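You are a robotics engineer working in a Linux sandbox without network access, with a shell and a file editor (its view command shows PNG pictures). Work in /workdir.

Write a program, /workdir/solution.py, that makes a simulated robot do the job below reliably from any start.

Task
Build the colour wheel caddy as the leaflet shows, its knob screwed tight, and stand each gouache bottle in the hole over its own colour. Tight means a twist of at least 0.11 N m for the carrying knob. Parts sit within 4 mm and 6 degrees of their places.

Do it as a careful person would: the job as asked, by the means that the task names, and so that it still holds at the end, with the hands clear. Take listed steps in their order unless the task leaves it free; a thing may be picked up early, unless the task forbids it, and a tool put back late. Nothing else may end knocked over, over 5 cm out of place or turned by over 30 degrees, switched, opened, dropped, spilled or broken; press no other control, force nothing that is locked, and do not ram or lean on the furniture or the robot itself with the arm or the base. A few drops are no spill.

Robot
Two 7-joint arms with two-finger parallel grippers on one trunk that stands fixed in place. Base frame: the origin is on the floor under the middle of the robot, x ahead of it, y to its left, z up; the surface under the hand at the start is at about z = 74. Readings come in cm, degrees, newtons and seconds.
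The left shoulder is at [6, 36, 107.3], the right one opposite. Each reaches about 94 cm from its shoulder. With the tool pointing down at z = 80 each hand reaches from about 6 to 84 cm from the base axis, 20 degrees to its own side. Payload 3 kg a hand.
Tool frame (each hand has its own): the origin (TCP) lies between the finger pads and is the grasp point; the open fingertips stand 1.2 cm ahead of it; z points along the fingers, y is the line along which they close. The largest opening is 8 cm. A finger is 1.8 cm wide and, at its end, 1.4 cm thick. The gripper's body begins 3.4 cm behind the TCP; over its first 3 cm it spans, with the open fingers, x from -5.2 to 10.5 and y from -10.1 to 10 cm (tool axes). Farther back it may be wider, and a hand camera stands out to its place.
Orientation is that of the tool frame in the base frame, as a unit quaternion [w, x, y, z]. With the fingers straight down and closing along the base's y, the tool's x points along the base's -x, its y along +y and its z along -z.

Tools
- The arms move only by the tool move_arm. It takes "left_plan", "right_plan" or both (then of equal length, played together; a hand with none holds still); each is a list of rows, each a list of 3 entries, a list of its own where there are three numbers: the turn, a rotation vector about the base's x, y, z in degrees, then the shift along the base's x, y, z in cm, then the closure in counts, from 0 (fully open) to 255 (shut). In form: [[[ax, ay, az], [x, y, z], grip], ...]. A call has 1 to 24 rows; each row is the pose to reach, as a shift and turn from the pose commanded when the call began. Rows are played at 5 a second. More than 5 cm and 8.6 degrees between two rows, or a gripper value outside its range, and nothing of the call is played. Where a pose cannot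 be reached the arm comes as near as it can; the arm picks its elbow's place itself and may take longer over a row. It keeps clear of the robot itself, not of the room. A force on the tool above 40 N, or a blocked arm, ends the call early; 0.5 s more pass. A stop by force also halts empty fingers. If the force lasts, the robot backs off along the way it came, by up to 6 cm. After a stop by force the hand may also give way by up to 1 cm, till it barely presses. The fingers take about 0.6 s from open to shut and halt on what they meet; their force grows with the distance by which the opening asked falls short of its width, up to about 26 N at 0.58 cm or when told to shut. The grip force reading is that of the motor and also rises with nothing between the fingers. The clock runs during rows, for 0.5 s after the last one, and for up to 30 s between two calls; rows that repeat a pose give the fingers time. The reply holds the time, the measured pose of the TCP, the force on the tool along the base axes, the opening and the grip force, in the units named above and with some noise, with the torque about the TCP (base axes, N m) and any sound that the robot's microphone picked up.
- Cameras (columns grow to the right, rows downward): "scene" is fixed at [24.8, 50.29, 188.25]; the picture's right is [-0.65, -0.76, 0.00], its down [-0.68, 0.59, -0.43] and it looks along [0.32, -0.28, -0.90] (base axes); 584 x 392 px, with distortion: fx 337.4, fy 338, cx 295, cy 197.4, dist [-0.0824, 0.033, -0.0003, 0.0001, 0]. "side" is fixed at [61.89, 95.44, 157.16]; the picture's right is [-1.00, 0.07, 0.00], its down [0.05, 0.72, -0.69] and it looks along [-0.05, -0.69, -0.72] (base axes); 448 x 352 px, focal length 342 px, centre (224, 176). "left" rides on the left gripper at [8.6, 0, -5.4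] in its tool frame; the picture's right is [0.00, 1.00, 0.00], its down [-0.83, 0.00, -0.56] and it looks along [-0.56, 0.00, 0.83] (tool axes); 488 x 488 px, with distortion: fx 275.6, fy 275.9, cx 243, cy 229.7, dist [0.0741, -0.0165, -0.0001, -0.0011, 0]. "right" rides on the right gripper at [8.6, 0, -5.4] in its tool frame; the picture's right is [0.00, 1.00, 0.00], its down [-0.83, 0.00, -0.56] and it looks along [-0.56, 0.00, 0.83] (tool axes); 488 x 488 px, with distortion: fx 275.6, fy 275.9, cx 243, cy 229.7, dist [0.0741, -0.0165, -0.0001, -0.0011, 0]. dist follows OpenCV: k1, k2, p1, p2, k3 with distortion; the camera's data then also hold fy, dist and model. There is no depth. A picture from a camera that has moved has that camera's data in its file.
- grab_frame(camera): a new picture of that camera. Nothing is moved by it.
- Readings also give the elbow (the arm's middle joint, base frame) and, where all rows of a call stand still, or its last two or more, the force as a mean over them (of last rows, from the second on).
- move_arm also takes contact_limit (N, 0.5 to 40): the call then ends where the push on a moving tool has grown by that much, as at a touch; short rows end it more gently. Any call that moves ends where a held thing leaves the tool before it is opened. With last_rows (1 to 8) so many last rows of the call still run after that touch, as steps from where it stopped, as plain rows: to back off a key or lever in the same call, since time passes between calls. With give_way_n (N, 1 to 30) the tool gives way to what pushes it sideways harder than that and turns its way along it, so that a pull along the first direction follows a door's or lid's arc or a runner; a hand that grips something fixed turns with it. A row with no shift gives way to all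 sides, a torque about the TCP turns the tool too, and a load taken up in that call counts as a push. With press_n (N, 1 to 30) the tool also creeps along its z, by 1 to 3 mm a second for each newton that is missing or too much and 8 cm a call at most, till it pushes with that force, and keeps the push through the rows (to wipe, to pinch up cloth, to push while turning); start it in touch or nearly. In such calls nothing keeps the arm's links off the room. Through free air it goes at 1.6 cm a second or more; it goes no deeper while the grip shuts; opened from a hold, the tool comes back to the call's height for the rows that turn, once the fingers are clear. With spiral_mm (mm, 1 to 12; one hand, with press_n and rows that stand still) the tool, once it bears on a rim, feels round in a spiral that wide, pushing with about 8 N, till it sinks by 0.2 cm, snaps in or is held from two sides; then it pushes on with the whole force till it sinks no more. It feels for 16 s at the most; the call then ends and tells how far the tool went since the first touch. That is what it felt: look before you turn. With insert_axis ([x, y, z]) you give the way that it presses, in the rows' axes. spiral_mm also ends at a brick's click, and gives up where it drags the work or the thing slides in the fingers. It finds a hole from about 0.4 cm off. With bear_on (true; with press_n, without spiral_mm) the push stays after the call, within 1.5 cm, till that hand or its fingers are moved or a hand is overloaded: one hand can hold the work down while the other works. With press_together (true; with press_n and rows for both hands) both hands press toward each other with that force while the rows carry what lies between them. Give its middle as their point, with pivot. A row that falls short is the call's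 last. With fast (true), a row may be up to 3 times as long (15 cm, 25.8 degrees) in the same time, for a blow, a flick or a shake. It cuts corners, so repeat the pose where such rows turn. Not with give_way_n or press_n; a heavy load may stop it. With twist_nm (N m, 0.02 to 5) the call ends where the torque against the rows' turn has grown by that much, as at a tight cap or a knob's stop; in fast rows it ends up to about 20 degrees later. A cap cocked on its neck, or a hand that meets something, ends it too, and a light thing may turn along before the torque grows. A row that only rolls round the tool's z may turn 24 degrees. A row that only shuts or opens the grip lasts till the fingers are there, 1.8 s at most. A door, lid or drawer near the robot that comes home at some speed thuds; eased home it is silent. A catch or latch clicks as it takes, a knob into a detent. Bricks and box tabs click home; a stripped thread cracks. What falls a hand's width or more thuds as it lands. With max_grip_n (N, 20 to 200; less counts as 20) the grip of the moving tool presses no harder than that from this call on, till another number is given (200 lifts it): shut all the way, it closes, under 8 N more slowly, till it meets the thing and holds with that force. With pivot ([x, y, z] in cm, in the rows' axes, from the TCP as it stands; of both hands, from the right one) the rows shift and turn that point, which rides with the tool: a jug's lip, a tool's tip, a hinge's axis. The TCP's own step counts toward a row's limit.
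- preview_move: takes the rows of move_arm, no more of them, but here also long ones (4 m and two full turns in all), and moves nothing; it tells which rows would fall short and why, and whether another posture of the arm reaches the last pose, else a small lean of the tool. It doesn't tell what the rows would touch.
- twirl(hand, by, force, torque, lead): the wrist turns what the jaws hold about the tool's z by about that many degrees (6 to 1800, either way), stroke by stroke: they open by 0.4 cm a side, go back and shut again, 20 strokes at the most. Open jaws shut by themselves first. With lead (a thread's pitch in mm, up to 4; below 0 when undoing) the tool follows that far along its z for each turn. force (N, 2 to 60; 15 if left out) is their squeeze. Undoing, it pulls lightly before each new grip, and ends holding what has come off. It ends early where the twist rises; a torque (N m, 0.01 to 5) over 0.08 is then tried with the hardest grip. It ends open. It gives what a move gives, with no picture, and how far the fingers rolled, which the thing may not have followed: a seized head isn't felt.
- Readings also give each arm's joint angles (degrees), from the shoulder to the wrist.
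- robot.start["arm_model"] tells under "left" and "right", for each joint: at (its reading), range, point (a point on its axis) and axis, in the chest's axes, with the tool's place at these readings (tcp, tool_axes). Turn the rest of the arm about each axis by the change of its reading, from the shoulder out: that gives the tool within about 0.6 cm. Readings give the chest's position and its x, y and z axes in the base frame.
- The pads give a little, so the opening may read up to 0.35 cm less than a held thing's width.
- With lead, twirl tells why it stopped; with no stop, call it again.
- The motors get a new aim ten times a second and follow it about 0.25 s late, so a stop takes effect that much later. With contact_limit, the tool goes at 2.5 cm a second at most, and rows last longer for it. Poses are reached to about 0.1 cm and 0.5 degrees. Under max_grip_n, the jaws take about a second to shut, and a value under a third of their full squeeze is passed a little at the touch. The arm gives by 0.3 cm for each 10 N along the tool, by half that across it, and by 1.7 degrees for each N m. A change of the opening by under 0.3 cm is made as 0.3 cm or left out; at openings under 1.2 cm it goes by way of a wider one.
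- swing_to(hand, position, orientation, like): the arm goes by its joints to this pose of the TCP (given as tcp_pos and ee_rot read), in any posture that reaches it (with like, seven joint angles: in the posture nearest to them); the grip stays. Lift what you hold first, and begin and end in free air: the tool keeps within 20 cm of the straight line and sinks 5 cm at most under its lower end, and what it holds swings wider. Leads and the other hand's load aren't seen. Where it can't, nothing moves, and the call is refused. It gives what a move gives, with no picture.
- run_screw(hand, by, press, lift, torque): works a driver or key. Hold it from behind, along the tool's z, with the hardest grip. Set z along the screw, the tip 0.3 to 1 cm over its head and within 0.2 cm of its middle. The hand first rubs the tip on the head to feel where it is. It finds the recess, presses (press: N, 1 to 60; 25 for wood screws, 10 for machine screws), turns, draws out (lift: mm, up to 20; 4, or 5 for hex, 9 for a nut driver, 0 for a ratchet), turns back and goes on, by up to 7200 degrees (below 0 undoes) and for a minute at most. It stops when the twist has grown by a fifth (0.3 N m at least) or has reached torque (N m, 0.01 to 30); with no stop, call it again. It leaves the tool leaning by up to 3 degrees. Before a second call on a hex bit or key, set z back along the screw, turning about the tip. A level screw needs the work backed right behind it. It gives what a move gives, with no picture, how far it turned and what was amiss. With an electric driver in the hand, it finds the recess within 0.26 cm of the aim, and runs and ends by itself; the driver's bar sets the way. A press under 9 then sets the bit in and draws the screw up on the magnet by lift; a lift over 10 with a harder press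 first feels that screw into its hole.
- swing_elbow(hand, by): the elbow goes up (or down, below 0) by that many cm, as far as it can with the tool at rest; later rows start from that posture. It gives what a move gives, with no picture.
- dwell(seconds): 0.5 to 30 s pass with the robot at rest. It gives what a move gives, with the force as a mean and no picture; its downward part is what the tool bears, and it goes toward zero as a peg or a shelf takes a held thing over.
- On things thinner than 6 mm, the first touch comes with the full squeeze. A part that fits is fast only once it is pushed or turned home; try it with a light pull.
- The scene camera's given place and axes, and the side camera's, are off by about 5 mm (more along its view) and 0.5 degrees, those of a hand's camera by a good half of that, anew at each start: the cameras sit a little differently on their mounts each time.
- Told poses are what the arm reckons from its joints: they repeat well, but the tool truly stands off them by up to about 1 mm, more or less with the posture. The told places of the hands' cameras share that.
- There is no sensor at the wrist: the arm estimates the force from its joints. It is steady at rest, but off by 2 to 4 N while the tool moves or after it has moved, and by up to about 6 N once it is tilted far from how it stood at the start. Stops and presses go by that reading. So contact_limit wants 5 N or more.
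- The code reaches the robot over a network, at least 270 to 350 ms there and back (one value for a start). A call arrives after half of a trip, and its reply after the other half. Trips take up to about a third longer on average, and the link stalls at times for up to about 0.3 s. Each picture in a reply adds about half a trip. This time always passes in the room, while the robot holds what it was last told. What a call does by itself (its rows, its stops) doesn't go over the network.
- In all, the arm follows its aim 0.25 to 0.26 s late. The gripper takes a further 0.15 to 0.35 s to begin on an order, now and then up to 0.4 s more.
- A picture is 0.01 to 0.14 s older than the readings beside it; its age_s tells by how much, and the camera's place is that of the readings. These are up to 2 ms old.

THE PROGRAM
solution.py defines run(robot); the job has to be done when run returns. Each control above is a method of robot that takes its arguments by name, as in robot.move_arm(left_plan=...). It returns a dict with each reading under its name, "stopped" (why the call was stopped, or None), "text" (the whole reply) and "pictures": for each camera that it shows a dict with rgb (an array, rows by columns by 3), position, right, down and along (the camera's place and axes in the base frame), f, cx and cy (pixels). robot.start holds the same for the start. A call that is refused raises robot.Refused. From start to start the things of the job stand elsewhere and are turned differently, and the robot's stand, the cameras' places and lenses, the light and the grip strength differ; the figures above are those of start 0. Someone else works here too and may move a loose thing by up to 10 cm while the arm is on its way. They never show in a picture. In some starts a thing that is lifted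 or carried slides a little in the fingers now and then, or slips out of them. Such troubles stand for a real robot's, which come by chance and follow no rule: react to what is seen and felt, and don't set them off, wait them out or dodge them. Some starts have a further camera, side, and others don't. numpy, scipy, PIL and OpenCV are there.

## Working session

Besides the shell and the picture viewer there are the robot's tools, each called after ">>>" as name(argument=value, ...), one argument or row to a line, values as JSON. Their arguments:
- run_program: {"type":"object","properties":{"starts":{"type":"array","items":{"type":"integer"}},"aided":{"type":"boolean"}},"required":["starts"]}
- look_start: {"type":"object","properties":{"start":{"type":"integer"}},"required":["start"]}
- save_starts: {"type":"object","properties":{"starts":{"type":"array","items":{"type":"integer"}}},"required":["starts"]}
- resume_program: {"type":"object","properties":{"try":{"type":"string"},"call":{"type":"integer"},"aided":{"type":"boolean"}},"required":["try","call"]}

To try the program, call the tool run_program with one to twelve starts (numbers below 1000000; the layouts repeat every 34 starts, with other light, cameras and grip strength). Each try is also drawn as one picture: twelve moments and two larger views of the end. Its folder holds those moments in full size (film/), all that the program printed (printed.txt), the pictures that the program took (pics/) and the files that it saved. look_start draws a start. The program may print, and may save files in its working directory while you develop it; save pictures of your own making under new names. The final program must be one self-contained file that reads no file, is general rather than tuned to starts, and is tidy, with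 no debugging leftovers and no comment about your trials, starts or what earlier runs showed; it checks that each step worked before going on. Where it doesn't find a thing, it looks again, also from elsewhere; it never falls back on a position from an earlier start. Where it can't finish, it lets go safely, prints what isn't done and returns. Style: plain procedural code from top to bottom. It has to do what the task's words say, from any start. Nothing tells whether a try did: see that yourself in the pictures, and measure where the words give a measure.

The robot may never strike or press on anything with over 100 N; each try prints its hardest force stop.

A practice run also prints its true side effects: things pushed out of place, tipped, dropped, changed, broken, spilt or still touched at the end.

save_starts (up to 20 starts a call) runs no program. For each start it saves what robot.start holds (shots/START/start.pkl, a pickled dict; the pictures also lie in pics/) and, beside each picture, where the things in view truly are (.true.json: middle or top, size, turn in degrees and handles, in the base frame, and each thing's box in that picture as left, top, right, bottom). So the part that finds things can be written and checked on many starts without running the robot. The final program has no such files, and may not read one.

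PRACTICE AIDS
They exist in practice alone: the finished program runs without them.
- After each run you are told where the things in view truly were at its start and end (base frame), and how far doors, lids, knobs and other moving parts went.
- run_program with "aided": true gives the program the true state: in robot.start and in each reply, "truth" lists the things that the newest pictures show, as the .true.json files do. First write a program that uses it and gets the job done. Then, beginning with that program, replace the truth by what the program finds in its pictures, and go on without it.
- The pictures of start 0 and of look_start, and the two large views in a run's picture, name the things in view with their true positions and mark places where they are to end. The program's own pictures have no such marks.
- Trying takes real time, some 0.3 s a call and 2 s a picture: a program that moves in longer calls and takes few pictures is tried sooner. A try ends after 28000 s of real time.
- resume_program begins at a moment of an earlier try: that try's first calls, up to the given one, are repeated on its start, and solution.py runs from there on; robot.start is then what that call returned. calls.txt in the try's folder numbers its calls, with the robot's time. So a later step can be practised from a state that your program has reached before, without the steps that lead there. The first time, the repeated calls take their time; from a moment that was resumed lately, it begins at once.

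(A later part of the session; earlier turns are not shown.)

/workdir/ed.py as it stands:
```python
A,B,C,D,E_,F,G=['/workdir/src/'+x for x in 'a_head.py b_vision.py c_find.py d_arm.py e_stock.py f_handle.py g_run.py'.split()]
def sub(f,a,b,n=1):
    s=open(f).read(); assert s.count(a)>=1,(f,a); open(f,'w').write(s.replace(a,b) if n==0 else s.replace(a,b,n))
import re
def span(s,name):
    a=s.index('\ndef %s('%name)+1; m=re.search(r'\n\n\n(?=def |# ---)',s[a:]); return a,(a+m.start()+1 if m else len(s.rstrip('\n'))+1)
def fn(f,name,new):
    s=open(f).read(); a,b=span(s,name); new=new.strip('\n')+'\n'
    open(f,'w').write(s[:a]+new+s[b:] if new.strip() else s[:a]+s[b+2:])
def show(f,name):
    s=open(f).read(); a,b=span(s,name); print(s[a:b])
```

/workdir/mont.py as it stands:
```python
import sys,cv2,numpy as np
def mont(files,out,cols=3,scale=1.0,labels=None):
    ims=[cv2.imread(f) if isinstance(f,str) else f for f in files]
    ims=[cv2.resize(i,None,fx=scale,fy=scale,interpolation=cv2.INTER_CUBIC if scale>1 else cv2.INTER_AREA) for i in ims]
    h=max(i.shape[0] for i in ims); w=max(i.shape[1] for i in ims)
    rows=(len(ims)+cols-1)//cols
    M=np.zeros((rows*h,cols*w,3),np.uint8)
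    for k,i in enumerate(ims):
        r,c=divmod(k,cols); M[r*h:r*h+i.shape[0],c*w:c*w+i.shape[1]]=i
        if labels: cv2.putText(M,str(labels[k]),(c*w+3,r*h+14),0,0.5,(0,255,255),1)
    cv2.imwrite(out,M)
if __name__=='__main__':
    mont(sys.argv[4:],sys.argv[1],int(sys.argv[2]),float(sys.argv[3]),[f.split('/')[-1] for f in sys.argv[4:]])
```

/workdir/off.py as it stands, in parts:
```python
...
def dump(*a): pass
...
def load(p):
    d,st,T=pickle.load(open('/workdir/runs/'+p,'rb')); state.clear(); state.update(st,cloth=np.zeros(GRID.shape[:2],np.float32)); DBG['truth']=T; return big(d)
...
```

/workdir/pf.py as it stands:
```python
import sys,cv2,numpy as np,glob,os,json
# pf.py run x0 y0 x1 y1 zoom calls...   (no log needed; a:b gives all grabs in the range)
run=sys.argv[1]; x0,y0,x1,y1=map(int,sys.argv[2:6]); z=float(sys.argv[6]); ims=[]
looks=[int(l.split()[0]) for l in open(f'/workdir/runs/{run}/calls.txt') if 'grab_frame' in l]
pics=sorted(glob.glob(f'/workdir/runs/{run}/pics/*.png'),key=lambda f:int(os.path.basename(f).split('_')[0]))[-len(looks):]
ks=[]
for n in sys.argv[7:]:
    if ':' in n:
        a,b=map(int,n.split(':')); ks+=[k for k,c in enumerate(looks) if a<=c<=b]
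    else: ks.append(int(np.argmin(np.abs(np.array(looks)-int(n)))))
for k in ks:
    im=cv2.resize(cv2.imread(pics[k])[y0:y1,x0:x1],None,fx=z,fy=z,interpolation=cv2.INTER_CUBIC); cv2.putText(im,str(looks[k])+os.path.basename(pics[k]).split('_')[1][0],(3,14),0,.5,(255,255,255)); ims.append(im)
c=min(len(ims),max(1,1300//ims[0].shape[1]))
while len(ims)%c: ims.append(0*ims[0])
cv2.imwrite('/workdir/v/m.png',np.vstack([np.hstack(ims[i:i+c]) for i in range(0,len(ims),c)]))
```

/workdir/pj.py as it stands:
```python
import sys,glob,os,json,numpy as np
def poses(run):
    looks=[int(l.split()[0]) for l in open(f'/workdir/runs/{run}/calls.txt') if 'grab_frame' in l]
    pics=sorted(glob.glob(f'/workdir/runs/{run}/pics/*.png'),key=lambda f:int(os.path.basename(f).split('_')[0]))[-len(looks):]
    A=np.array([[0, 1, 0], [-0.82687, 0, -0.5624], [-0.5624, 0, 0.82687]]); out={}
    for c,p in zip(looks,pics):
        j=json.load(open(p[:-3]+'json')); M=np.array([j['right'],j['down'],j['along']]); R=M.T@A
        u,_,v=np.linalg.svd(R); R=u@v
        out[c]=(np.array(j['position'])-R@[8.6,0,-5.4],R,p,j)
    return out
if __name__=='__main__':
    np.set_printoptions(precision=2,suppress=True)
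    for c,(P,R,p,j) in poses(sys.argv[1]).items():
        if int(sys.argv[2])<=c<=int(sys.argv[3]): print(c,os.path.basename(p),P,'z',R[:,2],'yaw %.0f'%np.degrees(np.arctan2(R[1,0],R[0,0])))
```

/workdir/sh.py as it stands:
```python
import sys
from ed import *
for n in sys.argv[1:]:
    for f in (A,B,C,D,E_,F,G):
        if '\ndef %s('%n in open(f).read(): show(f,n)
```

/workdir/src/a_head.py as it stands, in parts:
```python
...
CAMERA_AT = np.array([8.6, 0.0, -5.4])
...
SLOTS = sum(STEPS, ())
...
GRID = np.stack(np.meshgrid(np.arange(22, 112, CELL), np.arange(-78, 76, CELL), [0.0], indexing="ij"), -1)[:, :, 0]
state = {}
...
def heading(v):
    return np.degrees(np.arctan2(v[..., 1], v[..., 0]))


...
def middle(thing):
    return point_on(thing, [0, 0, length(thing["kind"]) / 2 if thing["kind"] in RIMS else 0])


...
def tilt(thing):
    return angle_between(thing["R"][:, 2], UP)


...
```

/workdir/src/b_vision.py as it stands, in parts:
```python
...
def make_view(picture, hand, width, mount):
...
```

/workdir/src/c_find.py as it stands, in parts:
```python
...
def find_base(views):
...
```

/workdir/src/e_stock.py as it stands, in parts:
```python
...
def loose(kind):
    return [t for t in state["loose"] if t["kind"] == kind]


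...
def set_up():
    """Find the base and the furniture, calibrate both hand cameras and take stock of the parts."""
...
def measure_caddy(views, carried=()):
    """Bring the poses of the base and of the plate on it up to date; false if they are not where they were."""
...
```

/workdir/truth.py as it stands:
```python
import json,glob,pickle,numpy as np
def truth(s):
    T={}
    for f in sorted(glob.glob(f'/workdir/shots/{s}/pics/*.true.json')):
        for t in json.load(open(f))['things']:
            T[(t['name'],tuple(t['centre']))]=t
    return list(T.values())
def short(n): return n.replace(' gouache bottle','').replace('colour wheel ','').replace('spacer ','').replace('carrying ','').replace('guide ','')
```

```bash
cd /workdir && python3 pf.py 065_start405 0 0 488 488 0.66 290:321; python3 pj.py 065_start405 288 321
```

```text
288 328_left.png [67.4   3.87 98.64] z [ 0.  0. -1.] yaw -120
290 331_left.png [67.68  0.93 91.57] z [ 0.  0. -1.] yaw -30
292 333_left.png [69.28 -1.9  91.63] z [ 0.  0. -1.] yaw 90
294 335_left.png [70.92  0.91 91.63] z [ 0.  0. -1.] yaw -150
296 337_left.png [66.71  8.36 91.59] z [ 0. -0. -1.] yaw 0
298 339_left.png [69.33  6.87 91.64] z [-0. -0. -1.] yaw 120
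300 341_left.png [69.41  9.89 91.69] z [ 0. -0. -1.] yaw -120
303 345_right.png [82.8  -5.37 93.63] z [ 0.33 -0.09 -0.94] yaw -15
305 347_right.png [ 66.19   9.85 100.65] z [ 0.  0. -1.] yaw 150
307 349_right.png [ 59.99   3.59 102.57] z [ 0.18  0.1  -0.98] yaw -150
309 351_right.png [ 68.57   5.82 100.65] z [-0.  0. -1.] yaw -90
311 353_right.png [66.7   7.52 99.23] z [ 0.15  0.09 -0.98] yaw 30
313 355_right.png [67.44  2.9  98.64] z [ 0.  0. -1.] yaw 150
315 358_right.png [67.34  3.08 98.67] z [-0. -0. -1.] yaw -90
317 360_right.png [67.22  2.94 98.63] z [ 0. -0. -1.] yaw 30
321 365_left.png [68.72  7.65 87.89] z [ 0.02 -0.09 -1.  ] yaw 103
```

View /workdir/v/m.png

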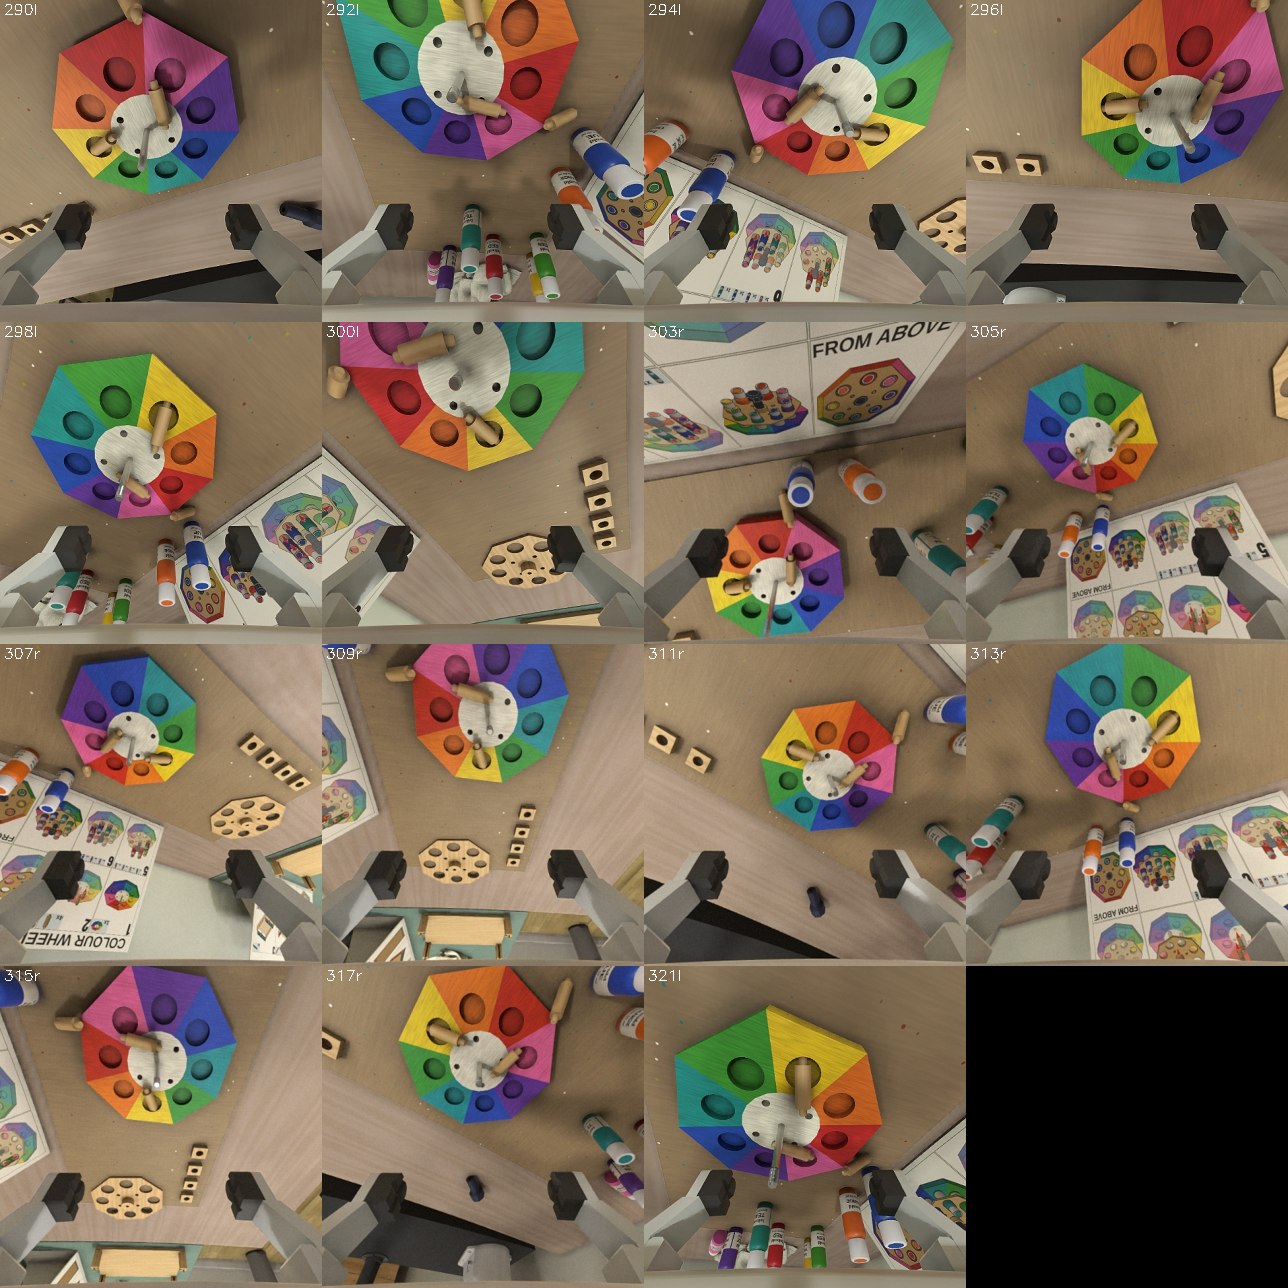

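View /workdir/runs/065_start407/film.png

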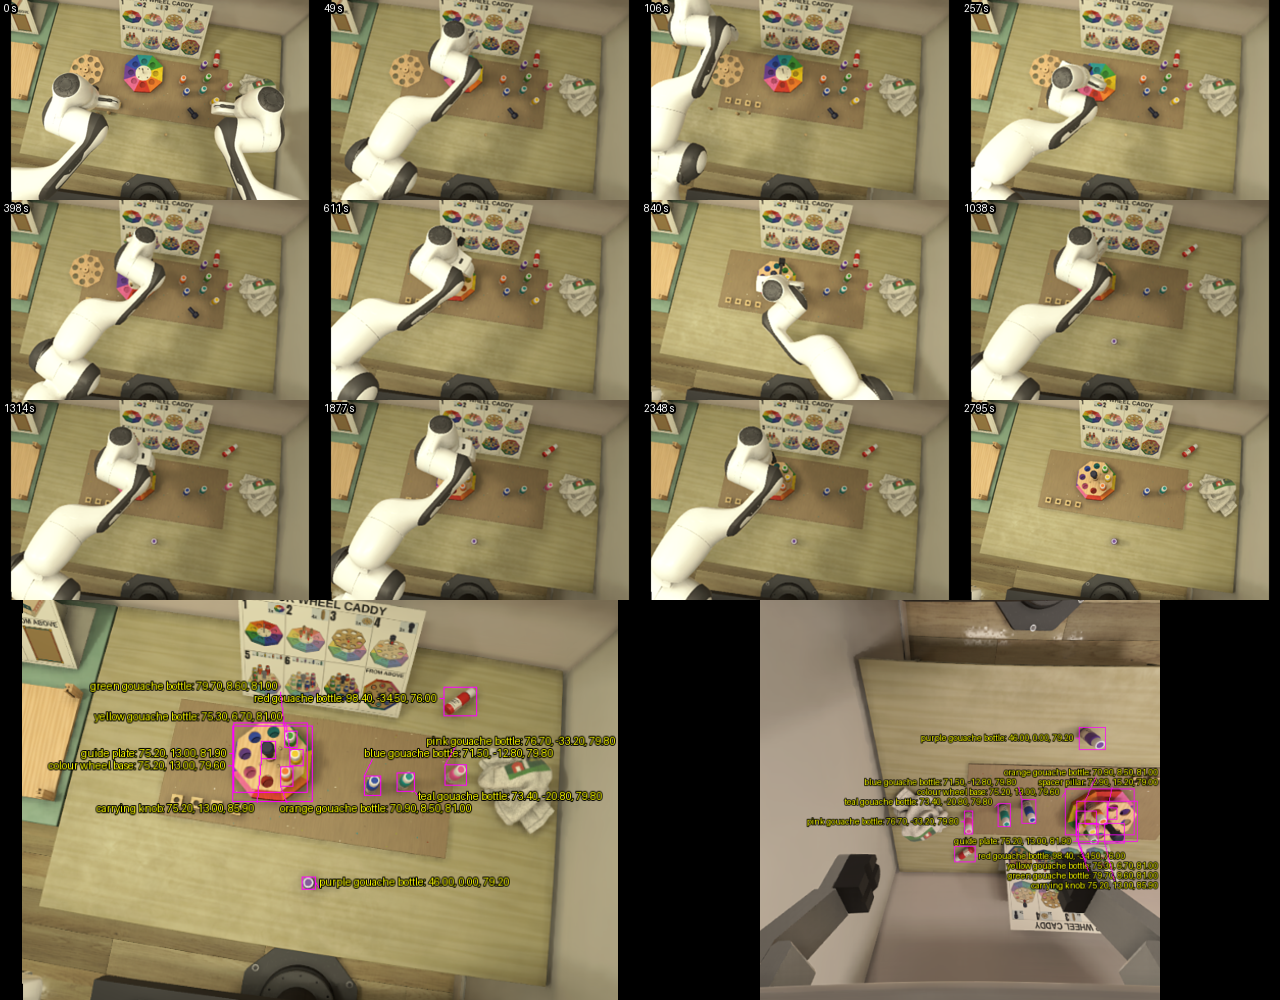

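```bash
cd /workdir && awk '$1>480 && $1<660' runs/065_start407/calls.txt | awk '{printf "%s:%d%s ", $1,$2,substr($4,1,1)}'; echo; python3 pj.py 065_start407 480 620 | cut -c1-90 | awk '{print $1,$3,$4,$5,$6,$7,$8,$9,$10,$11,$12,$13}' | tr '\n' ';'
```

```text
481:933s 482:934m 483:935g 484:950m 485:954s 486:955g 487:957m 488:957g 489:960m 490:961g 491:963m 492:964g 493:965m 494:967m 495:967g 496:969m 497:973s 498:974m 499:975g 500:977m 501:977g 502:979m 503:982m 504:984m 505:985m 506:987m 507:988m 508:988g 509:993m 510:996s 511:997m 512:998g 513:1000m 514:1000g 515:1002m 516:1004m 517:1006s 518:1006g 519:1009s 520:1009g 521:1012s 522:1012g 523:1018s 524:1018g 525:1023s 526:1028s 527:1029g 528:1033s 529:1033g 530:1037s 531:1038g 532:1070s 533:1073s 534:1074g 535:1077s 536:1077g 537:1083s 538:1084m 539:1084g 540:1110m 541:1117s 542:1117g 543:1120s 544:1120g 545:1123s 546:1123g 547:1128s 548:1128g 549:1133s 550:1138s 551:1139g 552:1143s 553:1143g 554:1147s 555:1148g 556:1179s 557:1179g 558:1183s 559:1184g 560:1187s 561:1187g 562:1189s 563:1190g 564:1197s 565:1197g 566:1201s 567:1202g 568:1206s 569:1206g 570:1238s 571:1239g 572:1243s 573:1243g 574:1246s 575:1246g 576:1249s 577:1249g 578:1256s 579:1257g 580:1261s 581:1261g 582:1265s 583:1266g 584:1296s 585:1296g 586:1300s 587:1301g 588:1303s 589:1304g 590:1306s 591:1307g 592:1314s 593:1314g 594:1318s 595:1318g 596:1322s 597:1323g 598:1354s 599:1354g 600:1358s 601:1358g 602:1361s 603:1362g 604:1364s 605:1365g 606:1372s 607:1372g 608:1376s 609:1377g 610:1381s 611:1381g 612:1411s 613:1412g 614:1416s 615:1416g 616:1419s 617:1419g 618:1422s 619:1422g 620:1430s 621:1430g 622:1434s 623:1434g 624:1439s 625:1439g 626:1472s 627:1472g 628:1476s 629:1476g 630:1479s 631:1480g 632:1482s 633:1482g 634:1490s 635:1490g 636:1494s 637:1494g 638:1498s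 639:1499g 640:1529s 641:1529g 642:1533s 643:1533g 644:1536s 645:1537g 646:1539s 647:1539g 648:1546s 649:1547g 650:1551s 651:1551g 652:1555s 653:1556g 654:1586s 655:1586g 656:1590s 657:1590g 658:1593s 659:1594g 
480 [ 87.7 -36.69 95.28] z [ 0.21 0.37 -0.91] yaw -120;483 [ 86.67 -27.68 88.56] z [ 0.34 0. -0.94] yaw -0;486 [ 86.31 -20.39 92.79] z [ 0.15 0.09 -0.99] yaw -150;488 [ 86.27 -20.29 86.81] z [ 0.16 0.09 -0.98] yaw -150;490 [ 86.3 -20.33 83.68] z [ 0.15 0.08 -0.99] yaw -150;492 [ 86.29 -20.33 83.68] z [ 0.15 0.08 -0.99] yaw -150;495 [ 86.31 -20.32 89.64] z [ 0.15 0.08 -0.99] yaw -150;499 [46.13 -0.05 87.94] z [ 0.12 0.12 -0.99] yaw -135 ;501 [46.03 0.03 85.99] z [ 0.13 0.12 -0.99] yaw -135 ;508 [45.99 -0.09 90.17] z [ 0.12 0.12 -0.99] yaw -135 ;512 [ 89.23 -27.41 85.63] z [ 0.25 -0.02 -0.97] yaw 175;514 [ 89.14 -27.36 80.08] z [ 0.23 -0.02 -0.97] yaw 175;518 [ 84.23 -22.82 102.09] z [ 0.18 -0.1 -0.98] yaw 150;520 [ 71.88 -27.68 104.32] z [ 0.42 -0. -0.91] yaw -180;522 [ 84.28 -32.58 102.07] z [ 0.18 0.1 -0.98] yaw -150;524 [ 86.56 -27.65 97.52] z [ 0.34 -0. -0.94] yaw -0;527 [75.03 12.93 98.15] z [-0. -0. -1.] yaw -0  ;529 [75.22 12.81 98.16] z [ 0. -0. -1.] yaw 120 ;531 [75.19 13.05 98.15] z [ 0. 0. -1.] yaw -120 ;534 [ 76.43 -21.97 97.86] z [ 0.56 -0.32 -0.76] yaw 150;536 [ 88.05 -34.59 95.21] z [ 0.43 0. -0.9 ] yaw;539 [ 91.99 -34.47 88.47] z [ 0.34 -0. -0.94] yaw 0;542 [ 83.5 -29.6 102.07] z [ 0.18 -0.11 -0.98] yaw 150;544 [ 71.02 -34.55 104.22] z [ 0.42 -0. -0.91] yaw -180;546 [ 83.53 -39.52 102.04] z [ 0.18 0.11 -0.98] yaw -150;548 [ 85.74 -34.48 97.52] z [ 0.34 -0. -0.94] yaw 0;551 [75.19 12.83 98.15] z [-0. -0. -1.] yaw 0  ;553 [75.28 12.77 98.14] z [-0. -0. -1.] yaw 120  ;555 [75.27 12.93 98.08] z [ 0. -0. -1.] yaw -120 ;557 [ 77.93 12.86 100.1 ] z [ 0. 0.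 -1.] yaw;559 [ 73.94 15.22 100.15] z [ 0. -0. -1.] yaw 120;561 [ 65.41 12.97 102.03] z [ 0.21 -0. -0.98] yaw 180;563 [ 73.93 10.61 100.09] z [ 0. 0. -1.] yaw -120;565 [75.16 12.88 98.13] z [ 0. 0. -1.] yaw 0 ;567 [75.28 12.83 98.12] z [-0. -0. -1.] yaw 120  ;569 [75.23 12.96 98.14] z [ 0. -0. -1.] yaw -120 ;571 [ 77.85 12.89 100.11] z [ 0. -0. -1.] yaw 0;573 [ 73.87 15.26 100.14] z [ 0. -0. -1.] yaw 120;575 [ 65.35 12.91 102.06] z [ 0.21 -0. -0.98] yaw -180;577 [ 73.88 10.59 100.14] z [ 0. 0. -1.] yaw -120;579 [75.14 12.81 98.16] z [ 0. 0. -1.] yaw -0 ;581 [75.23 12.85 98.18] z [-0. -0. -1.] yaw 120  ;583 [75.24 12.9 98.17] z [ 0. -0. -1.] yaw -120 ;585 [ 77.89 12.8 100.08] z [ 0. 0. -1.] yaw 0;587 [ 73.89 15.15 100.14] z [ 0. 0. -1.] yaw 120;589 [ 65.46 12.86 102.12] z [ 0.21 -0. -0.98] yaw -180;591 [ 73.89 10.56 100.11] z [-0. -0. -1.] yaw -120 ;593 [75.12 12.86 98.18] z [ 0. 0. -1.] yaw 0 ;595 [75.29 12.79 98.11] z [-0. -0. -1.] yaw 120  ;597 [75.28 12.87 98.14] z [ 0. -0. -1.] yaw -120 ;599 [ 77.93 12.8 100.16] z [ 0. 0. -1.] yaw 0;601 [ 73.92 15.14 100.12] z [ 0. -0. -1.] yaw 120;603 [ 65.43 12.83 102.05] z [ 0.21 -0. -0.98] yaw 180;605 [ 73.92 10.5 100.12] z [ 0. 0. -1.] yaw -120;607 [75.14 12.85 98.13] z [ 0. 0. -1.] yaw 0 ;609 [75.27 12.84 98.16] z [-0. -0. -1.] yaw 120  ;611 [75.23 12.96 98.11] z [ 0. 0. -1.] yaw -120 ;613 [ 77.88 12.86 100.12] z [ 0. -0. -1.] yaw 0;615 [ 73.88 15.2 100.19] z [ 0. -0. -1.] yaw 120;617 [ 65.44 12.93 102.04] z [ 0.21 -0. -0.98] yaw -180;619 [ 73.87 10.63 100.16] z [ 0. -0.01 -1. ] yaw;
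```

```bash
cd /workdir && python3 pf.py 065_start407 0 0 488 488 0.88 483 512 514 518 524 539; python3 sh.py inverse pose_costs room_distance look_at leaflet_distance
```

```text
def inverse(hand, P, R, seed=None):
    """Elbow-up joint angles for a batch of tool poses, and whether they reach them."""
    limits = np.array(state["arms"][hand]["range"]) + [4, -4]
    limits[3, 0] = STRAIGHT_ELBOW
    if seed is None:
        bearing = heading(P - 21 * R[:, :, 2] - shoulder(hand))
        roll = SIDE[hand] * (heading(R[:, :, 1]) - 90 - bearing)
        seed = np.tile([0.0, 15, 0, 110, 0, 50, 0], (len(P), 1))
        seed[:, 0], seed[:, 6] = -SIDE[hand] * bearing, limits[6].mean() + wrap(roll - limits[6].mean())
    q = np.array(seed, float)
    for left in range(28, -1, -1):
        p, r, points, axes = forward(hand, q)
        miss = np.c_[P - p, 20 * np.radians(turn_vector(R @ r.transpose(0, 2, 1)))]
        J = np.concatenate([np.cross(axes, p[:, None] - points), 20 * axes], 2)
        solve = J @ np.linalg.inv(J.transpose(0, 2, 1) @ J + np.eye(6))
        drift = np.radians(q) * [0, 0, -0.5, 0, 0, 0, 0] * (left > 5)
        step = drift + np.einsum("nij,nj->ni", solve, miss - np.einsum("nji,nj->ni", J, drift))
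        step /= np.maximum(1, np.abs(step).max(1, keepdims=True) / 0.4)
        q = np.clip(q + np.degrees(step), limits[:, 0], limits[:, 1])
    return q, norm(miss) < 0.1

def pose_costs(hand, P, R, width, things, rise=0, leeway=0):
    """How awkward each tool pose is; infinite where it collides or, up to a rise above it, is out of reach."""
    points, room = hand_points(width)
    world, cost = placed(P, R, points), np.full(len(P), np.inf)
    clear = room_distance(hand, world, things) - room
    finger = room < 0.2
    ok = np.flatnonzero(clear.min(1) > -leeway)
    if not len(ok):
        return cost
    q, reached = inverse(hand, P[ok], R[ok])
    if rise:
        reached &= inverse(hand, P[ok] + rise * UP, R[ok], q)[1]
    limits = np.array(state["arms"][hand]["range"])
    links = room_distance(hand, link_points(hand, q), things).min(1) - LINK_RADIUS
    cloth = np.maximum(on_grid(state["cloth"], world[ok]) - world[ok, :, 2], 0)
    value = (3 * ramp(clear[ok][:, finger].min(1), 0.9, 0) ** 2 + 3 * ramp(clear[ok][:, ~finger].min(1), 2, 0) ** 2
             + 1.5 * cloth[:, finger].max(1) + 0.7 * cloth[:, ~finger].max(1)
             + 3 * ramp(q[:, 0], 45, 75) + 2 * ramp(q[:, 3], 65, STRAIGHT_ELBOW) ** 2 + 2 * ramp(q[:, 3], 153, 162)
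             + np.abs(q[:, 4]) / 100 + 3 * ramp(np.abs(q[:, 4]), 110, 140) + np.abs(q[:, 6] - limits[6].mean()) / 400
             + 2 * ramp(np.minimum(q - limits[:, 0], limits[:, 1] - q).min(1), 25, 4) ** 2 + 3 * ramp(links, 2, 0) ** 2)
    cost[ok] = np.where(reached & (links > -leeway), value, np.inf)
    return cost

def room_distance(hand, points, things):
    """From points, grouped by pose, to the furniture, the robot's other parts and some things."""
    other = HANDS[1 - HANDS.index(hand)]
    robot = [(flat(shoulder(h)), UP, shoulder(h)[2] + 10, 12, ()) for h in HANDS] + [(park_place(other) - 2 * UP, UP, 40, 13, ())]
    distance = solid_distance(points, solids_of(things) + robot)
    if not state["leaflet"]:
        return np.minimum(distance, points[..., 2] - state["desk"] - 12)
    board, scale = state["board"], state["scale"]
    local = (points - board["c"]) @ board["R"]
    back = (state["leaflet"]["c"] - board["c"]) @ board["R"][:, 0] + 19
    return np.min([distance, points[..., 2] - state["desk"], leaflet_distance(points) - 0.7, holder_distance(points),
                   box_distance(local, -UP, np.eye(3), [scale * BOARD_HALF[0], scale * BOARD_HALF[1], 1]),
                   local[..., 1] - state["desk ends"][0] - 1, state["desk ends"][1] + 6 - local[..., 1], back - local[..., 0]], axis=0)

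def look_at(point, count, hands=HANDS, height=24.0):
    """Pictures of a place from several sides, taken by the hand that gets there best."""
    yaws, pitches = (a.ravel() for a in np.meshgrid(np.arange(0, 360, 30.0), [20, 10, 0, -12, -25, -40]))
    R = np.array([tool_axes(yaw, pitch) for yaw, pitch in zip(yaws, pitches)])
    eyes = flat(point) + (state["desk"] + height) * UP - polar((state["desk"] + height - point[2]) * np.tan(np.radians(20 - pitches)), yaws)
    P = eyes - R @ CAMERA_AT
    costs = {h: pose_costs(h, P, R, 8, all_things()) + np.abs(pitches) / 30 for h in hands}
    hand = min(hands, key=lambda h: np.sort(np.minimum(costs[h], 20))[:12].sum() - 4 * (norm(pose(h)[0] - park_place(h)) > 2))
    traits, chosen = np.c_[eyes / 12, R[:, :, 0], 2.5 * R[:, :, 2]], []
    for _ in range(count):
        novelty = np.min([np.minimum(norm(traits - traits[k]), 2) for k in chosen] + [np.full(len(P), 2)], axis=0)
        merit = 2 * novelty - costs[hand]
        if np.isfinite(merit.max()):
            chosen.append(int(merit.argmax()))
    if chosen:
        make_way_for(hand)
        widen(hand)
    views = []
    for k in sorted(chosen, key=lambda k: wrap(yaws[k] - heading(point - shoulder(hand)) + 45 * SIDE[hand])):
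        travel(hand, P[k], R[k])
        views.append(look(hand))
    return views

def leaflet_distance(points):
    leaflet = state["leaflet"]
    half = np.array([10, LEAFLET_HALF, LEAFLET_TALL / 2 + 3])
    return box_distance(points, leaflet["c"] + leaflet["R"] @ [10, 0, LEAFLET_TALL / 2 - 3], leaflet["R"], half)
```

View /workdir/v/m.png

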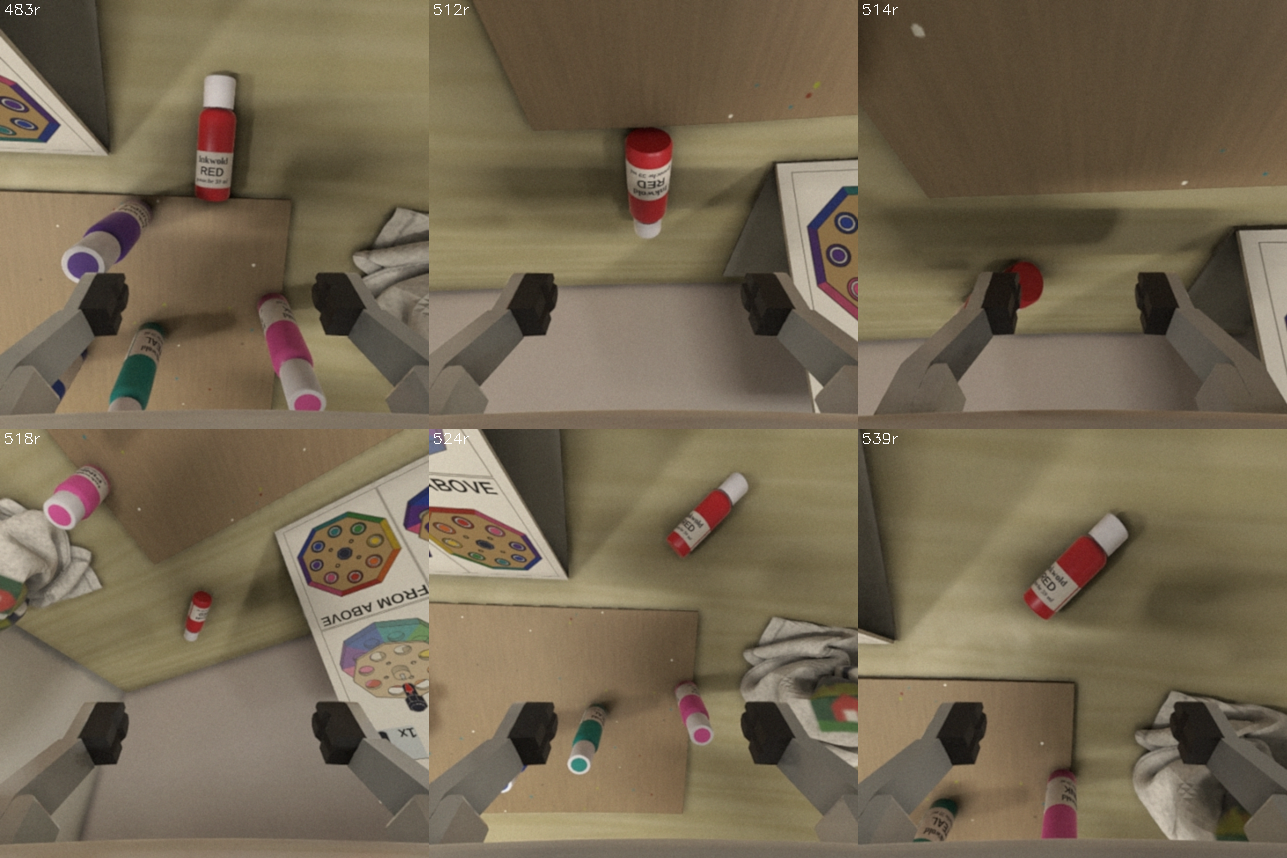

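```bash
cd /workdir && python3 sh.py find_base find_plate best_fit fit look; cat off.py | head -40; for s in 26 60 94 128 162 196 230 264 298; do ls -d runs/*_start$s 2>/dev/null; done
```

```text
def find_base(views):
    def wheel_phase(image, view):
        hue, saturation, _ = hue_of(image, view["hand"])
        sector = np.interp(hue, [*HUE.values(), HUE["red"] + 360], np.arange(9), left=0)
        return (ramp(saturation, 0.25, 0.5) * np.exp(2j * np.pi * sector / 8)).astype(np.complex64)

    z = state["desk"] + BOARD_THICK + BASE_THICK
    field, ring = fuse(views, z, wheel_phase), patch(-10, 10, -10, 10)
    ring = ring[(norm(ring) > 4.5) & (norm(ring) < 10)]
    phase = np.exp(1j * np.radians(heading(ring))) / len(ring)
    _, place, yaw = peaks(lambda R: respond(field, ring @ R.T, phase), np.arange(0, 360, 9), 1, 1)[0]
    views = nearest_views(views, place + z * UP, 6)
    if not views:
        return None
    seeds = [make("base", place + z * UP, turn([0, 0, yaw + more])) for more in (-12, 0, 12)]
    base = best_fit(seeds, views, 2, [0, 0, 10], (14, 10, 6, 4, 3))
    spots = [seen_colours(views, point_on(base, polar(9.4, 45 * k + np.array([-10.0, 0, 10])))) for k in range(8)]
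    match = [np.mean([mean_likeness(spots[(k + n) % 8], paint) for k, paint in enumerate(HUE)]) for n in range(8)]
    return dict(base, R=turn([0, 0, 45 * np.argmax(match)]) @ base["R"]) if max(match) > 0.5 else None

def find_plate(views, things):
    for seeds in (level_plates(views, free_floor(desk_floor(), things, 5)), leaning_plates(views, desk_floor())):
        plates = [refine(dict(seed, R=seed["R"] @ turn([0, 0, more])), views, things) for seed in seeds for more in (0, 45)]
        note("plates", [(p["c"].round(1), round(tilt(p)), round(p["score"], 2), p["seen"]) for p in plates])  #D
        plates = sorted((plate for plate in plates if plate["score"] > 0.55 and plate["seen"] > 200), key=lambda t: -t["score"])
        if plates:
            break
    return plates[:1]

def best_fit(seeds, views, *how, **more):
    return max((fit(seed, views, *how, **more) for seed in seeds), key=lambda t: t["score"])

def fit(thing, views, shift, twist, reaches, solids=()):
    """Pull a thing's outline onto the edges in the views.

    shift and twist tell how far it may be off along and about the robot's axes. The result's
    "score" is the share of its outline that lies on edges.
    """
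    spread, x = np.r_[np.ones(3) * shift, np.ones(3) * twist], np.zeros(6)
    free, start = np.flatnonzero(spread), middle(thing)

    def posed(x):
        spin = turn(x[3:])
        return dict(thing, c=start + x[:3] + spin @ (thing["c"] - start), R=spin @ thing["R"])

    def misses(moved, found):
        return np.concatenate([((project(v, point_on(moved, p)) - uv) * n).sum(1) for v, p, uv, n, _ in found])

    result = dict(thing, score=0.0, seen=0)
    for reach in reaches:
        found = []
        for view in views:
            points, tangents = visible_outline(result, view, solids)
            if len(points) > 3:
                found.append((view, points, *find_edges(view, point_on(result, points), tangents @ result["R"].T, reach)))
        if not found:
            return dict(result, score=0.0, seen=0)
        strength, miss = np.concatenate([f[4] for f in found]), misses(result, found)
        J = np.stack([(misses(posed(x + 1e-3 * np.eye(6)[i]), found) - miss) * 1e3 for i in free], 1)
        prior, step = np.diag(4 / spread[free] ** 2), np.zeros(len(free))
        for _ in range(6):
            w = strength / (1 + ((miss + J @ step) / (reach / 3)) ** 2) ** 2
            step = -np.linalg.solve(J.T @ (J * w[:, None]) + prior, J.T @ (w * miss) + prior @ x[free])
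        x[free] += step
        result = dict(posed(x), seen=len(miss), score=np.mean(strength * np.exp(-(miss + J @ step) ** 2)))
    return result

def look(hand):
    picture, (P, R) = state["robot"].grab_frame(camera=hand)["pictures"][hand], pose(hand)
    note("look", hand, count=1)  #D
    state["mounts"][hand].append((picture["position"] - P) @ R)
    return make_view(picture, hand, opening(hand), np.median(state["mounts"][hand], axis=0))

import glob,pickle,sys,time
import numpy as np, cv2
from mont import mont
from truth import short
np.set_printoptions(precision=2,suppress=True,linewidth=170)
for f in sorted(glob.glob('/workdir/src/*.py')): exec(compile(open(f).read(),f,'exec'))
exec(open('/workdir/dbg.py').read())
def note(*a,**k):
    if LOUD[0]: print(*a)
LOUD=[0]
def dump(*a): pass
def fresh():
    state.clear(); state.update(scale=0.97,eye={h:np.zeros(6) for h in HANDS},calibrated={h:False for h in HANDS})
def old(s):
    D=pickle.load(open(f'/workdir/runs/008_start{s}/views.pkl','rb')); fresh()
    return {k:make_view(v,v['hand'],v['width'],CAMERA_AT) for k,v in D['V'].items()},D['truth']
def bgr(v): return np.clip(v['image'],0,255).astype(np.uint8)[:,:,::-1].copy()
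def overlay(things,v,z=2,solids=(),crop=None):
    im=cv2.resize(bgr(v),None,fx=z,fy=z,interpolation=cv2.INTER_CUBIC); U=[]
    for t in things:
        p,_=visible_outline(t,v,solids)
        for u in project(v,point_on(t,p)): cv2.circle(im,tuple(np.round(u*z+(z-1)/2).astype(int)),1,(255,0,255),-1)
    if crop:
        u=(project(v,middle(things[0]))*z).astype(int); im=cv2.copyMakeBorder(im,crop,crop,crop,crop,0); u=np.clip(u,0,488*z); im=im[u[1]:u[1]+2*crop,u[0]:u[0]+2*crop]
    return im
def tget(T,n): return [t for t in T if n in t['name']]
def oldcal(s):
    V,T=old(s); c=pickle.load(open('/workdir/cal.pkl','rb'))[s]
    state.update(eye=c['eye'],scale=c['scale'],calibrated={h:True for h in HANDS}); return V,T,c['base']
def rect(v,t,w=3,lo=-1,hi=11,res=50):
    a=t['R'][:,2]; n=unit(np.cross(a,camera(v)[0]-middle(t))); s=state['scale']
    Z,X=np.meshgrid(np.arange(hi*res,lo*res,-1)/res,np.arange(-w*res,w*res)/res,indexing='ij')
    im=np.clip(sample(v['image'],project(v,t['c']+s*(Z[...,None]*a+X[...,None]*n)),cv2.INTER_CUBIC),0,255).astype(np.uint8)[:,:,::-1].copy()
    for z in range(lo,hi+1):
        y=int((hi-z)*res); cv2.line(im,(0,y),(25,y),(0,255,255),1); cv2.line(im,(2*w*res-25,y),(2*w*res,y),(0,255,255),1); cv2.putText(im,str(z),(27,y+4),0,.4,(0,255,255))
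    for x in np.arange(-w,w,.5): cv2.line(im,(int((x+w)*res),0),(int((x+w)*res),12),(0,255,255),1)
    return im
def axes_for(a): return turn_onto(UP,unit(a)) if angle_between(a,UP)<179 else turn([180,0,0])
def start_state():
    state.update(desk=74.0,white={h:np.array([215.,195,170]) for h in HANDS})
runs/023_start26
runs/025_start26
runs/028_start128
runs/053_start230
runs/058_start264
```

```bash
cd /workdir && python3 sh.py make_view level_plates seen_colours nearest_views | cut -c1-190; sed -n 40,80p off.py | cut -c1-220
cat > rp.py <<'E'
# rebuild the state of a final-build run from its pictures
exec(open('/workdir/off.py').read())
from pj import poses
def view_of(entry,width=8.0):
    P,R,p,j=entry; hand='left' if 'left' in p.split('/')[-1] else 'right'
    pic=dict(j,rgb=cv2.imread(p)[:,:,::-1].copy()); pic.update({k:np.array(j[k]) for k in ('position','right','down','along')})
    return make_view(pic,hand,width,CAMERA_AT)
def state_from(run,like):
    import os
    f=f'/workdir/runs/{run}/st.pkl'; PS=poses(run)
    if os.path.exists(f):
        state.clear(); state.update(pickle.load(open(f,'rb'))); return PS
    st,_=pickle.load(open(sorted(glob.glob(f'/workdir/runs/{like}/c_*.pkl'))[1],'rb'))
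    state.clear(); state.update(st,built=[],tight=False,cloth=np.zeros(GRID.shape[:2],np.float32)); state['no pillar']=[]
    it=iter(PS.values()); g=globals(); keep={k:g[k] for k in ('look','travel','make_way_for','widen')}
    g.update(look=lambda hand:view_of(next(it)),travel=lambda *a:0,make_way_for=lambda h:0,widen=lambda h:0)
    set_up(); g.update(keep); pickle.dump(dict(state),open(f,'wb')); return PS
E
cat > t1.py <<'E'
exec(open('/workdir/rp.py').read())
run,like=sys.argv[1:3]
PS=state_from(run,like); print(state['base']['c'],heading(state['base']['R'][:,0]),state['scale'],state['eye'])
for t in state['loose']: print(t['kind'],t.get('paint'),middle(t),round(tilt(t)))
E
(python3 t1.py 065_start400 063_start305 > v/a400.txt 2>&1 &  python3 t1.py 065_start407 063_start305 > v/a407.txt 2>&1 & wait); cat v/a400.txt v/a407.txt; nproc
```

```text
def make_view(picture, hand, width, mount):
    axes = np.array([picture["right"], picture["down"], picture["along"]], float)
    R = Rotation.from_matrix(axes.T @ CAMERA_AXES).as_matrix()
    image = cv2.GaussianBlur(picture["rgb"].astype(np.float32), (0, 0), 0.7)
    return dict(hand=hand, width=width, mount=mount, R=R, P=picture["position"] - R @ mount, image=image,
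                f=np.array([picture["f"], picture.get("fy", picture["f"])]),
                centre=np.array([picture["cx"], picture["cy"]]), dist=np.array(picture.get("dist", np.zeros(5))))

def level_plates(views, floor):
    field = fuse(views, floor.min() + BOARD_THICK + PLATE_THICK, edges)
    points, tangents = outline("plate", 100 * UP)
    spots = peaks(lambda R: edge_response(field, state["scale"] * points @ R.T, tangents @ R.T), np.arange(0, 90, 3), 3, 5, floor)
    return [make("plate", place + PLATE_THICK * UP, turn([0, 0, yaw])) for _, place, yaw in spots]

def seen_colours(views, points, solids=()):
    """For each view its hand and the colours of those points that it shows."""
    return [(v["hand"], sample(v["image"], project(v, points))[sees(v, points, solids)]) for v in views]

def nearest_views(views, point, count):
    views = [v for v in views if sees(v, point + polar(2, np.arange(4) * 90.0)).sum() > 1]
    return sorted(views, key=lambda v: norm(camera(v)[0] - point))[:count]

    state.update(desk=74.0,white={h:np.array([215.,195,170]) for h in HANDS})
def boot(V):
    start_state(); vs=[v for k,v in V.items() if k!='up']
    b=find_base(vs)
    for h in HANDS: b=calibrate(h,[v for v in vs if v['hand']==h],b,h=='left')
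    state['desk']=b['c'][2]-2.2*state['scale']-.6
    vs=[v for k,v in V.items() if k[0] in 'LR']
    find_furniture(vs); return vs,b
def err(t,T):
    c=[x for x in T if t['kind'] in x['name']]; m=middle(t)+(.5*UP if t['kind']=='plate' else 0)
    x=min(c,key=lambda x:norm(m-x['centre'])); e=m-x['centre']
    return '%s e%s tilt %.0f/%d sc %.2f'%(short(x['name']),e,tilt(t),x['tilt'],t['score']) if norm(e)<2 else 'FALSE %s tilt %.0f sc %.2f'%(m,tilt(t),t['score'])
def allthings(s):
    V,T=old(s); vs,b=boot(V); th=[b]; th+=find_plate(vs,th); th+=find_standing_bottles(vs,th)
    for t in tget(T,'bottle'):
        if t['tilt']>5: th+=find_lying_bottle(vs,th,t['name'].split()[0])
    th+=find_knob(vs,th); th+=find_pillars(vs,th)[:4]
    return V,T,vs,th

def big(v):
    if isinstance(v,dict) and 'image' in v: return dict(v,image=np.float32(v['image']),mount=v.get('mount',CAMERA_AT))
    return type(v)(big(x) for x in v) if isinstance(v,(list,tuple)) else v
def load(p):
    d,st,T=pickle.load(open('/workdir/runs/'+p,'rb')); state.clear(); state.update(st,cloth=np.zeros(GRID.shape[:2],np.float32)); DBG['truth']=T; return big(d)
def save(ims,c=4):
    while len(ims)%c: ims=ims+[0*ims[0]]
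    cv2.imwrite('/workdir/v/m.png',np.vstack([np.hstack(ims[i:i+c]) for i in range(0,len(ims),c)]))
def ck(p):
    st,n=pickle.load(open('/workdir/runs/'+p,'rb')); state.clear(); state.update(st,cloth=np.float32(st['cloth']))
import json,os,re
def views_of(run,a,b):
    looks=[]; w={'left':8,'right':8}
    for l in open(f'/workdir/runs/{run}/log.txt'):
        for m in re.finditer(r' ([lr]) \[[^]]*\] F \[[^]]*\] w ([0-9.]+)',l): w[{'l':'left','r':'right'}[m.group(1)]]=float(m.group(2))
        if ' look ' in l: looks.append((int(l[:5]),l.split()[-1],w[l.split()[-1]]))
    pics=sorted(glob.glob(f'/workdir/runs/{run}/pics/*.png'),key=lambda f:int(os.path.basename(f).split('_')[0]))[-len(looks):]
    return [make_view(dict(json.load(open(p[:-3]+'json')),rgb=cv2.imread(p)[:,:,::-1]),h,w,np.median(state['mounts'][h],axis=0) if state.get('mounts') else CAMERA_AT) for (n,h,w),p in zip(looks,pics) if a<=n<=b]
def plan_img(V,z):
    return np.clip(fuse(V,z,lambda i,v:i),0,255).astype(np.uint8)[:,:,::-1].copy()
[65.12 16.38 77.07] 179.771546303016 0.9474899985126067 {'left': array([ 0.19,  0.04,  0.01, -0.14, -0.28, -0.12]), 'right': array([ 0.32,  0.19, -0.06,  0.27,  0.17,  0.19])}
plate None [73.4  43.37 75.9 ] 0
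bottle yellow [ 65.6  -21.94  79.84] 0
bottle teal [68.42 -9.68 79.85] 0
bottle purple [73.72 -9.17 79.84] 0
bottle pink [ 75.52 -22.73  79.86] 0
bottle blue [80.61  9.47 80.  ] 0
bottle orange [79.66 27.28 80.1 ] 0
bottle red [ 92.14 -22.67  76.17] 91
bottle green [90.28 -8.44 76.16] 90
knob None [ 52.97 -10.9   76.37] 73
pillar None [42.05 12.12 77.22] 0
pillar None [53.33 45.29 77.95] 0
pillar None [48.83 38.12 77.36] 0
pillar None [56.62 41.01 77.91] 0
[79.66  9.75 77.12] -176.38008151103247 0.9391219955161054 {'left': array([ 0.26, -0.16, -0.55,  0.08, -0.35, -0.11]), 'right': array([ 0.13, -0.21, -0.25, -0.1 , -0.07,  0.15])}
plate None [77.96 39.74 75.58] 0
bottle yellow [ 68.58 -27.21  79.92] 0
bottle blue [ 71.49 -12.81  79.9 ] 0
bottle pink [ 76.69 -33.28  79.88] 0
bottle teal [ 73.39 -20.88  79.95] 0
bottle orange [ 77.45 -10.53  79.93] 0
bottle green [ 79.84 -22.62  79.97] 0
bottle purple [ 86.28 -20.32  79.89] 0
bottle red [ 92.84 -27.7   76.08] 90
knob None [ 62.13 -17.4   76.67] 80
pillar None [56.03 29.6  77.12] 0
pillar None [57.13 24.06 77.11] 0
pillar None [56.96 43.76 77.1 ] 0
pillar None [49.85 -5.29 77.06] 0
2
```

```bash
cd /workdir && cat > t2.py <<'E'
exec(open('/workdir/rp.py').read())
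PS=state_from('065_start400',None)
state['built']=list(SLOTS[:6]); state['loose']=loose('bottle'); LOUD[0]=1
for c in (309,314,321,329,337,344,351,358,366,373,380,387,395):
    LOUD[0]=0; ok=measure_caddy([view_of(PS[c],4.3)]); print(c,ok,state['base']['c'],'%.1f'%heading(state['base']['R'][:,0]),'%.2f'%state['plate']['score'],'tcp',PS[c][0],'%.0f'%heading(PS[c][1][:,0]))
pickle.dump(dict(state),open('v/s400.pkl','wb'))
LOUD[0]=1
V=[view_of(PS[c]) for c in PS if 413<=c<=425]
print(measure_caddy(V[:3]))
b=find_base(V); print(b and (b['c'],heading(b['R'][:,0]),b['score']))
E
python3 t2.py
```

```text
309 True [65.14 16.28 77.31] 179.8 0.85 tcp [65.06 16.39 94.26] -20
314 True [65.11 16.29 77.3 ] 179.7 0.87 tcp [ 65.1   16.46 100.21] -110
321 True [65.15 16.3  77.34] 179.6 0.91 tcp [65.17 16.39 87.69] -156
329 True [65.16 16.29 77.34] 179.7 0.90 tcp [65.15 16.37 87.62] -110
337 True [65.18 16.28 77.33] 179.7 0.86 tcp [65.21 16.28 87.6 ] -140
344 True [65.14 16.32 77.38] 179.6 0.88 tcp [65.12 16.3  87.79] -139
351 True [65.09 16.33 77.35] 179.6 0.87 tcp [65.09 16.4  87.86] -139
358 True [65.04 16.38 77.33] 179.7 0.88 tcp [65.09 16.43 87.81] -139
366 True [65.02 16.37 77.37] 179.6 0.91 tcp [65.1  16.38 87.63] -96
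373 True [65.03 16.38 77.37] 179.6 0.88 tcp [65.02 16.46 87.84] -140
380 True [65.03 16.39 77.37] 179.6 0.85 tcp [65.08 16.45 87.94] -141
387 True [65.01 16.41 77.34] 179.5 0.86 tcp [65.02 16.45 87.85] -141
395 True [64.99 16.39 77.33] 179.6 0.87 tcp [65.05 16.38 87.54] -102
plate [ 0.07  0.02 -0.03] -3.78 score 0.19 634
False
None
```

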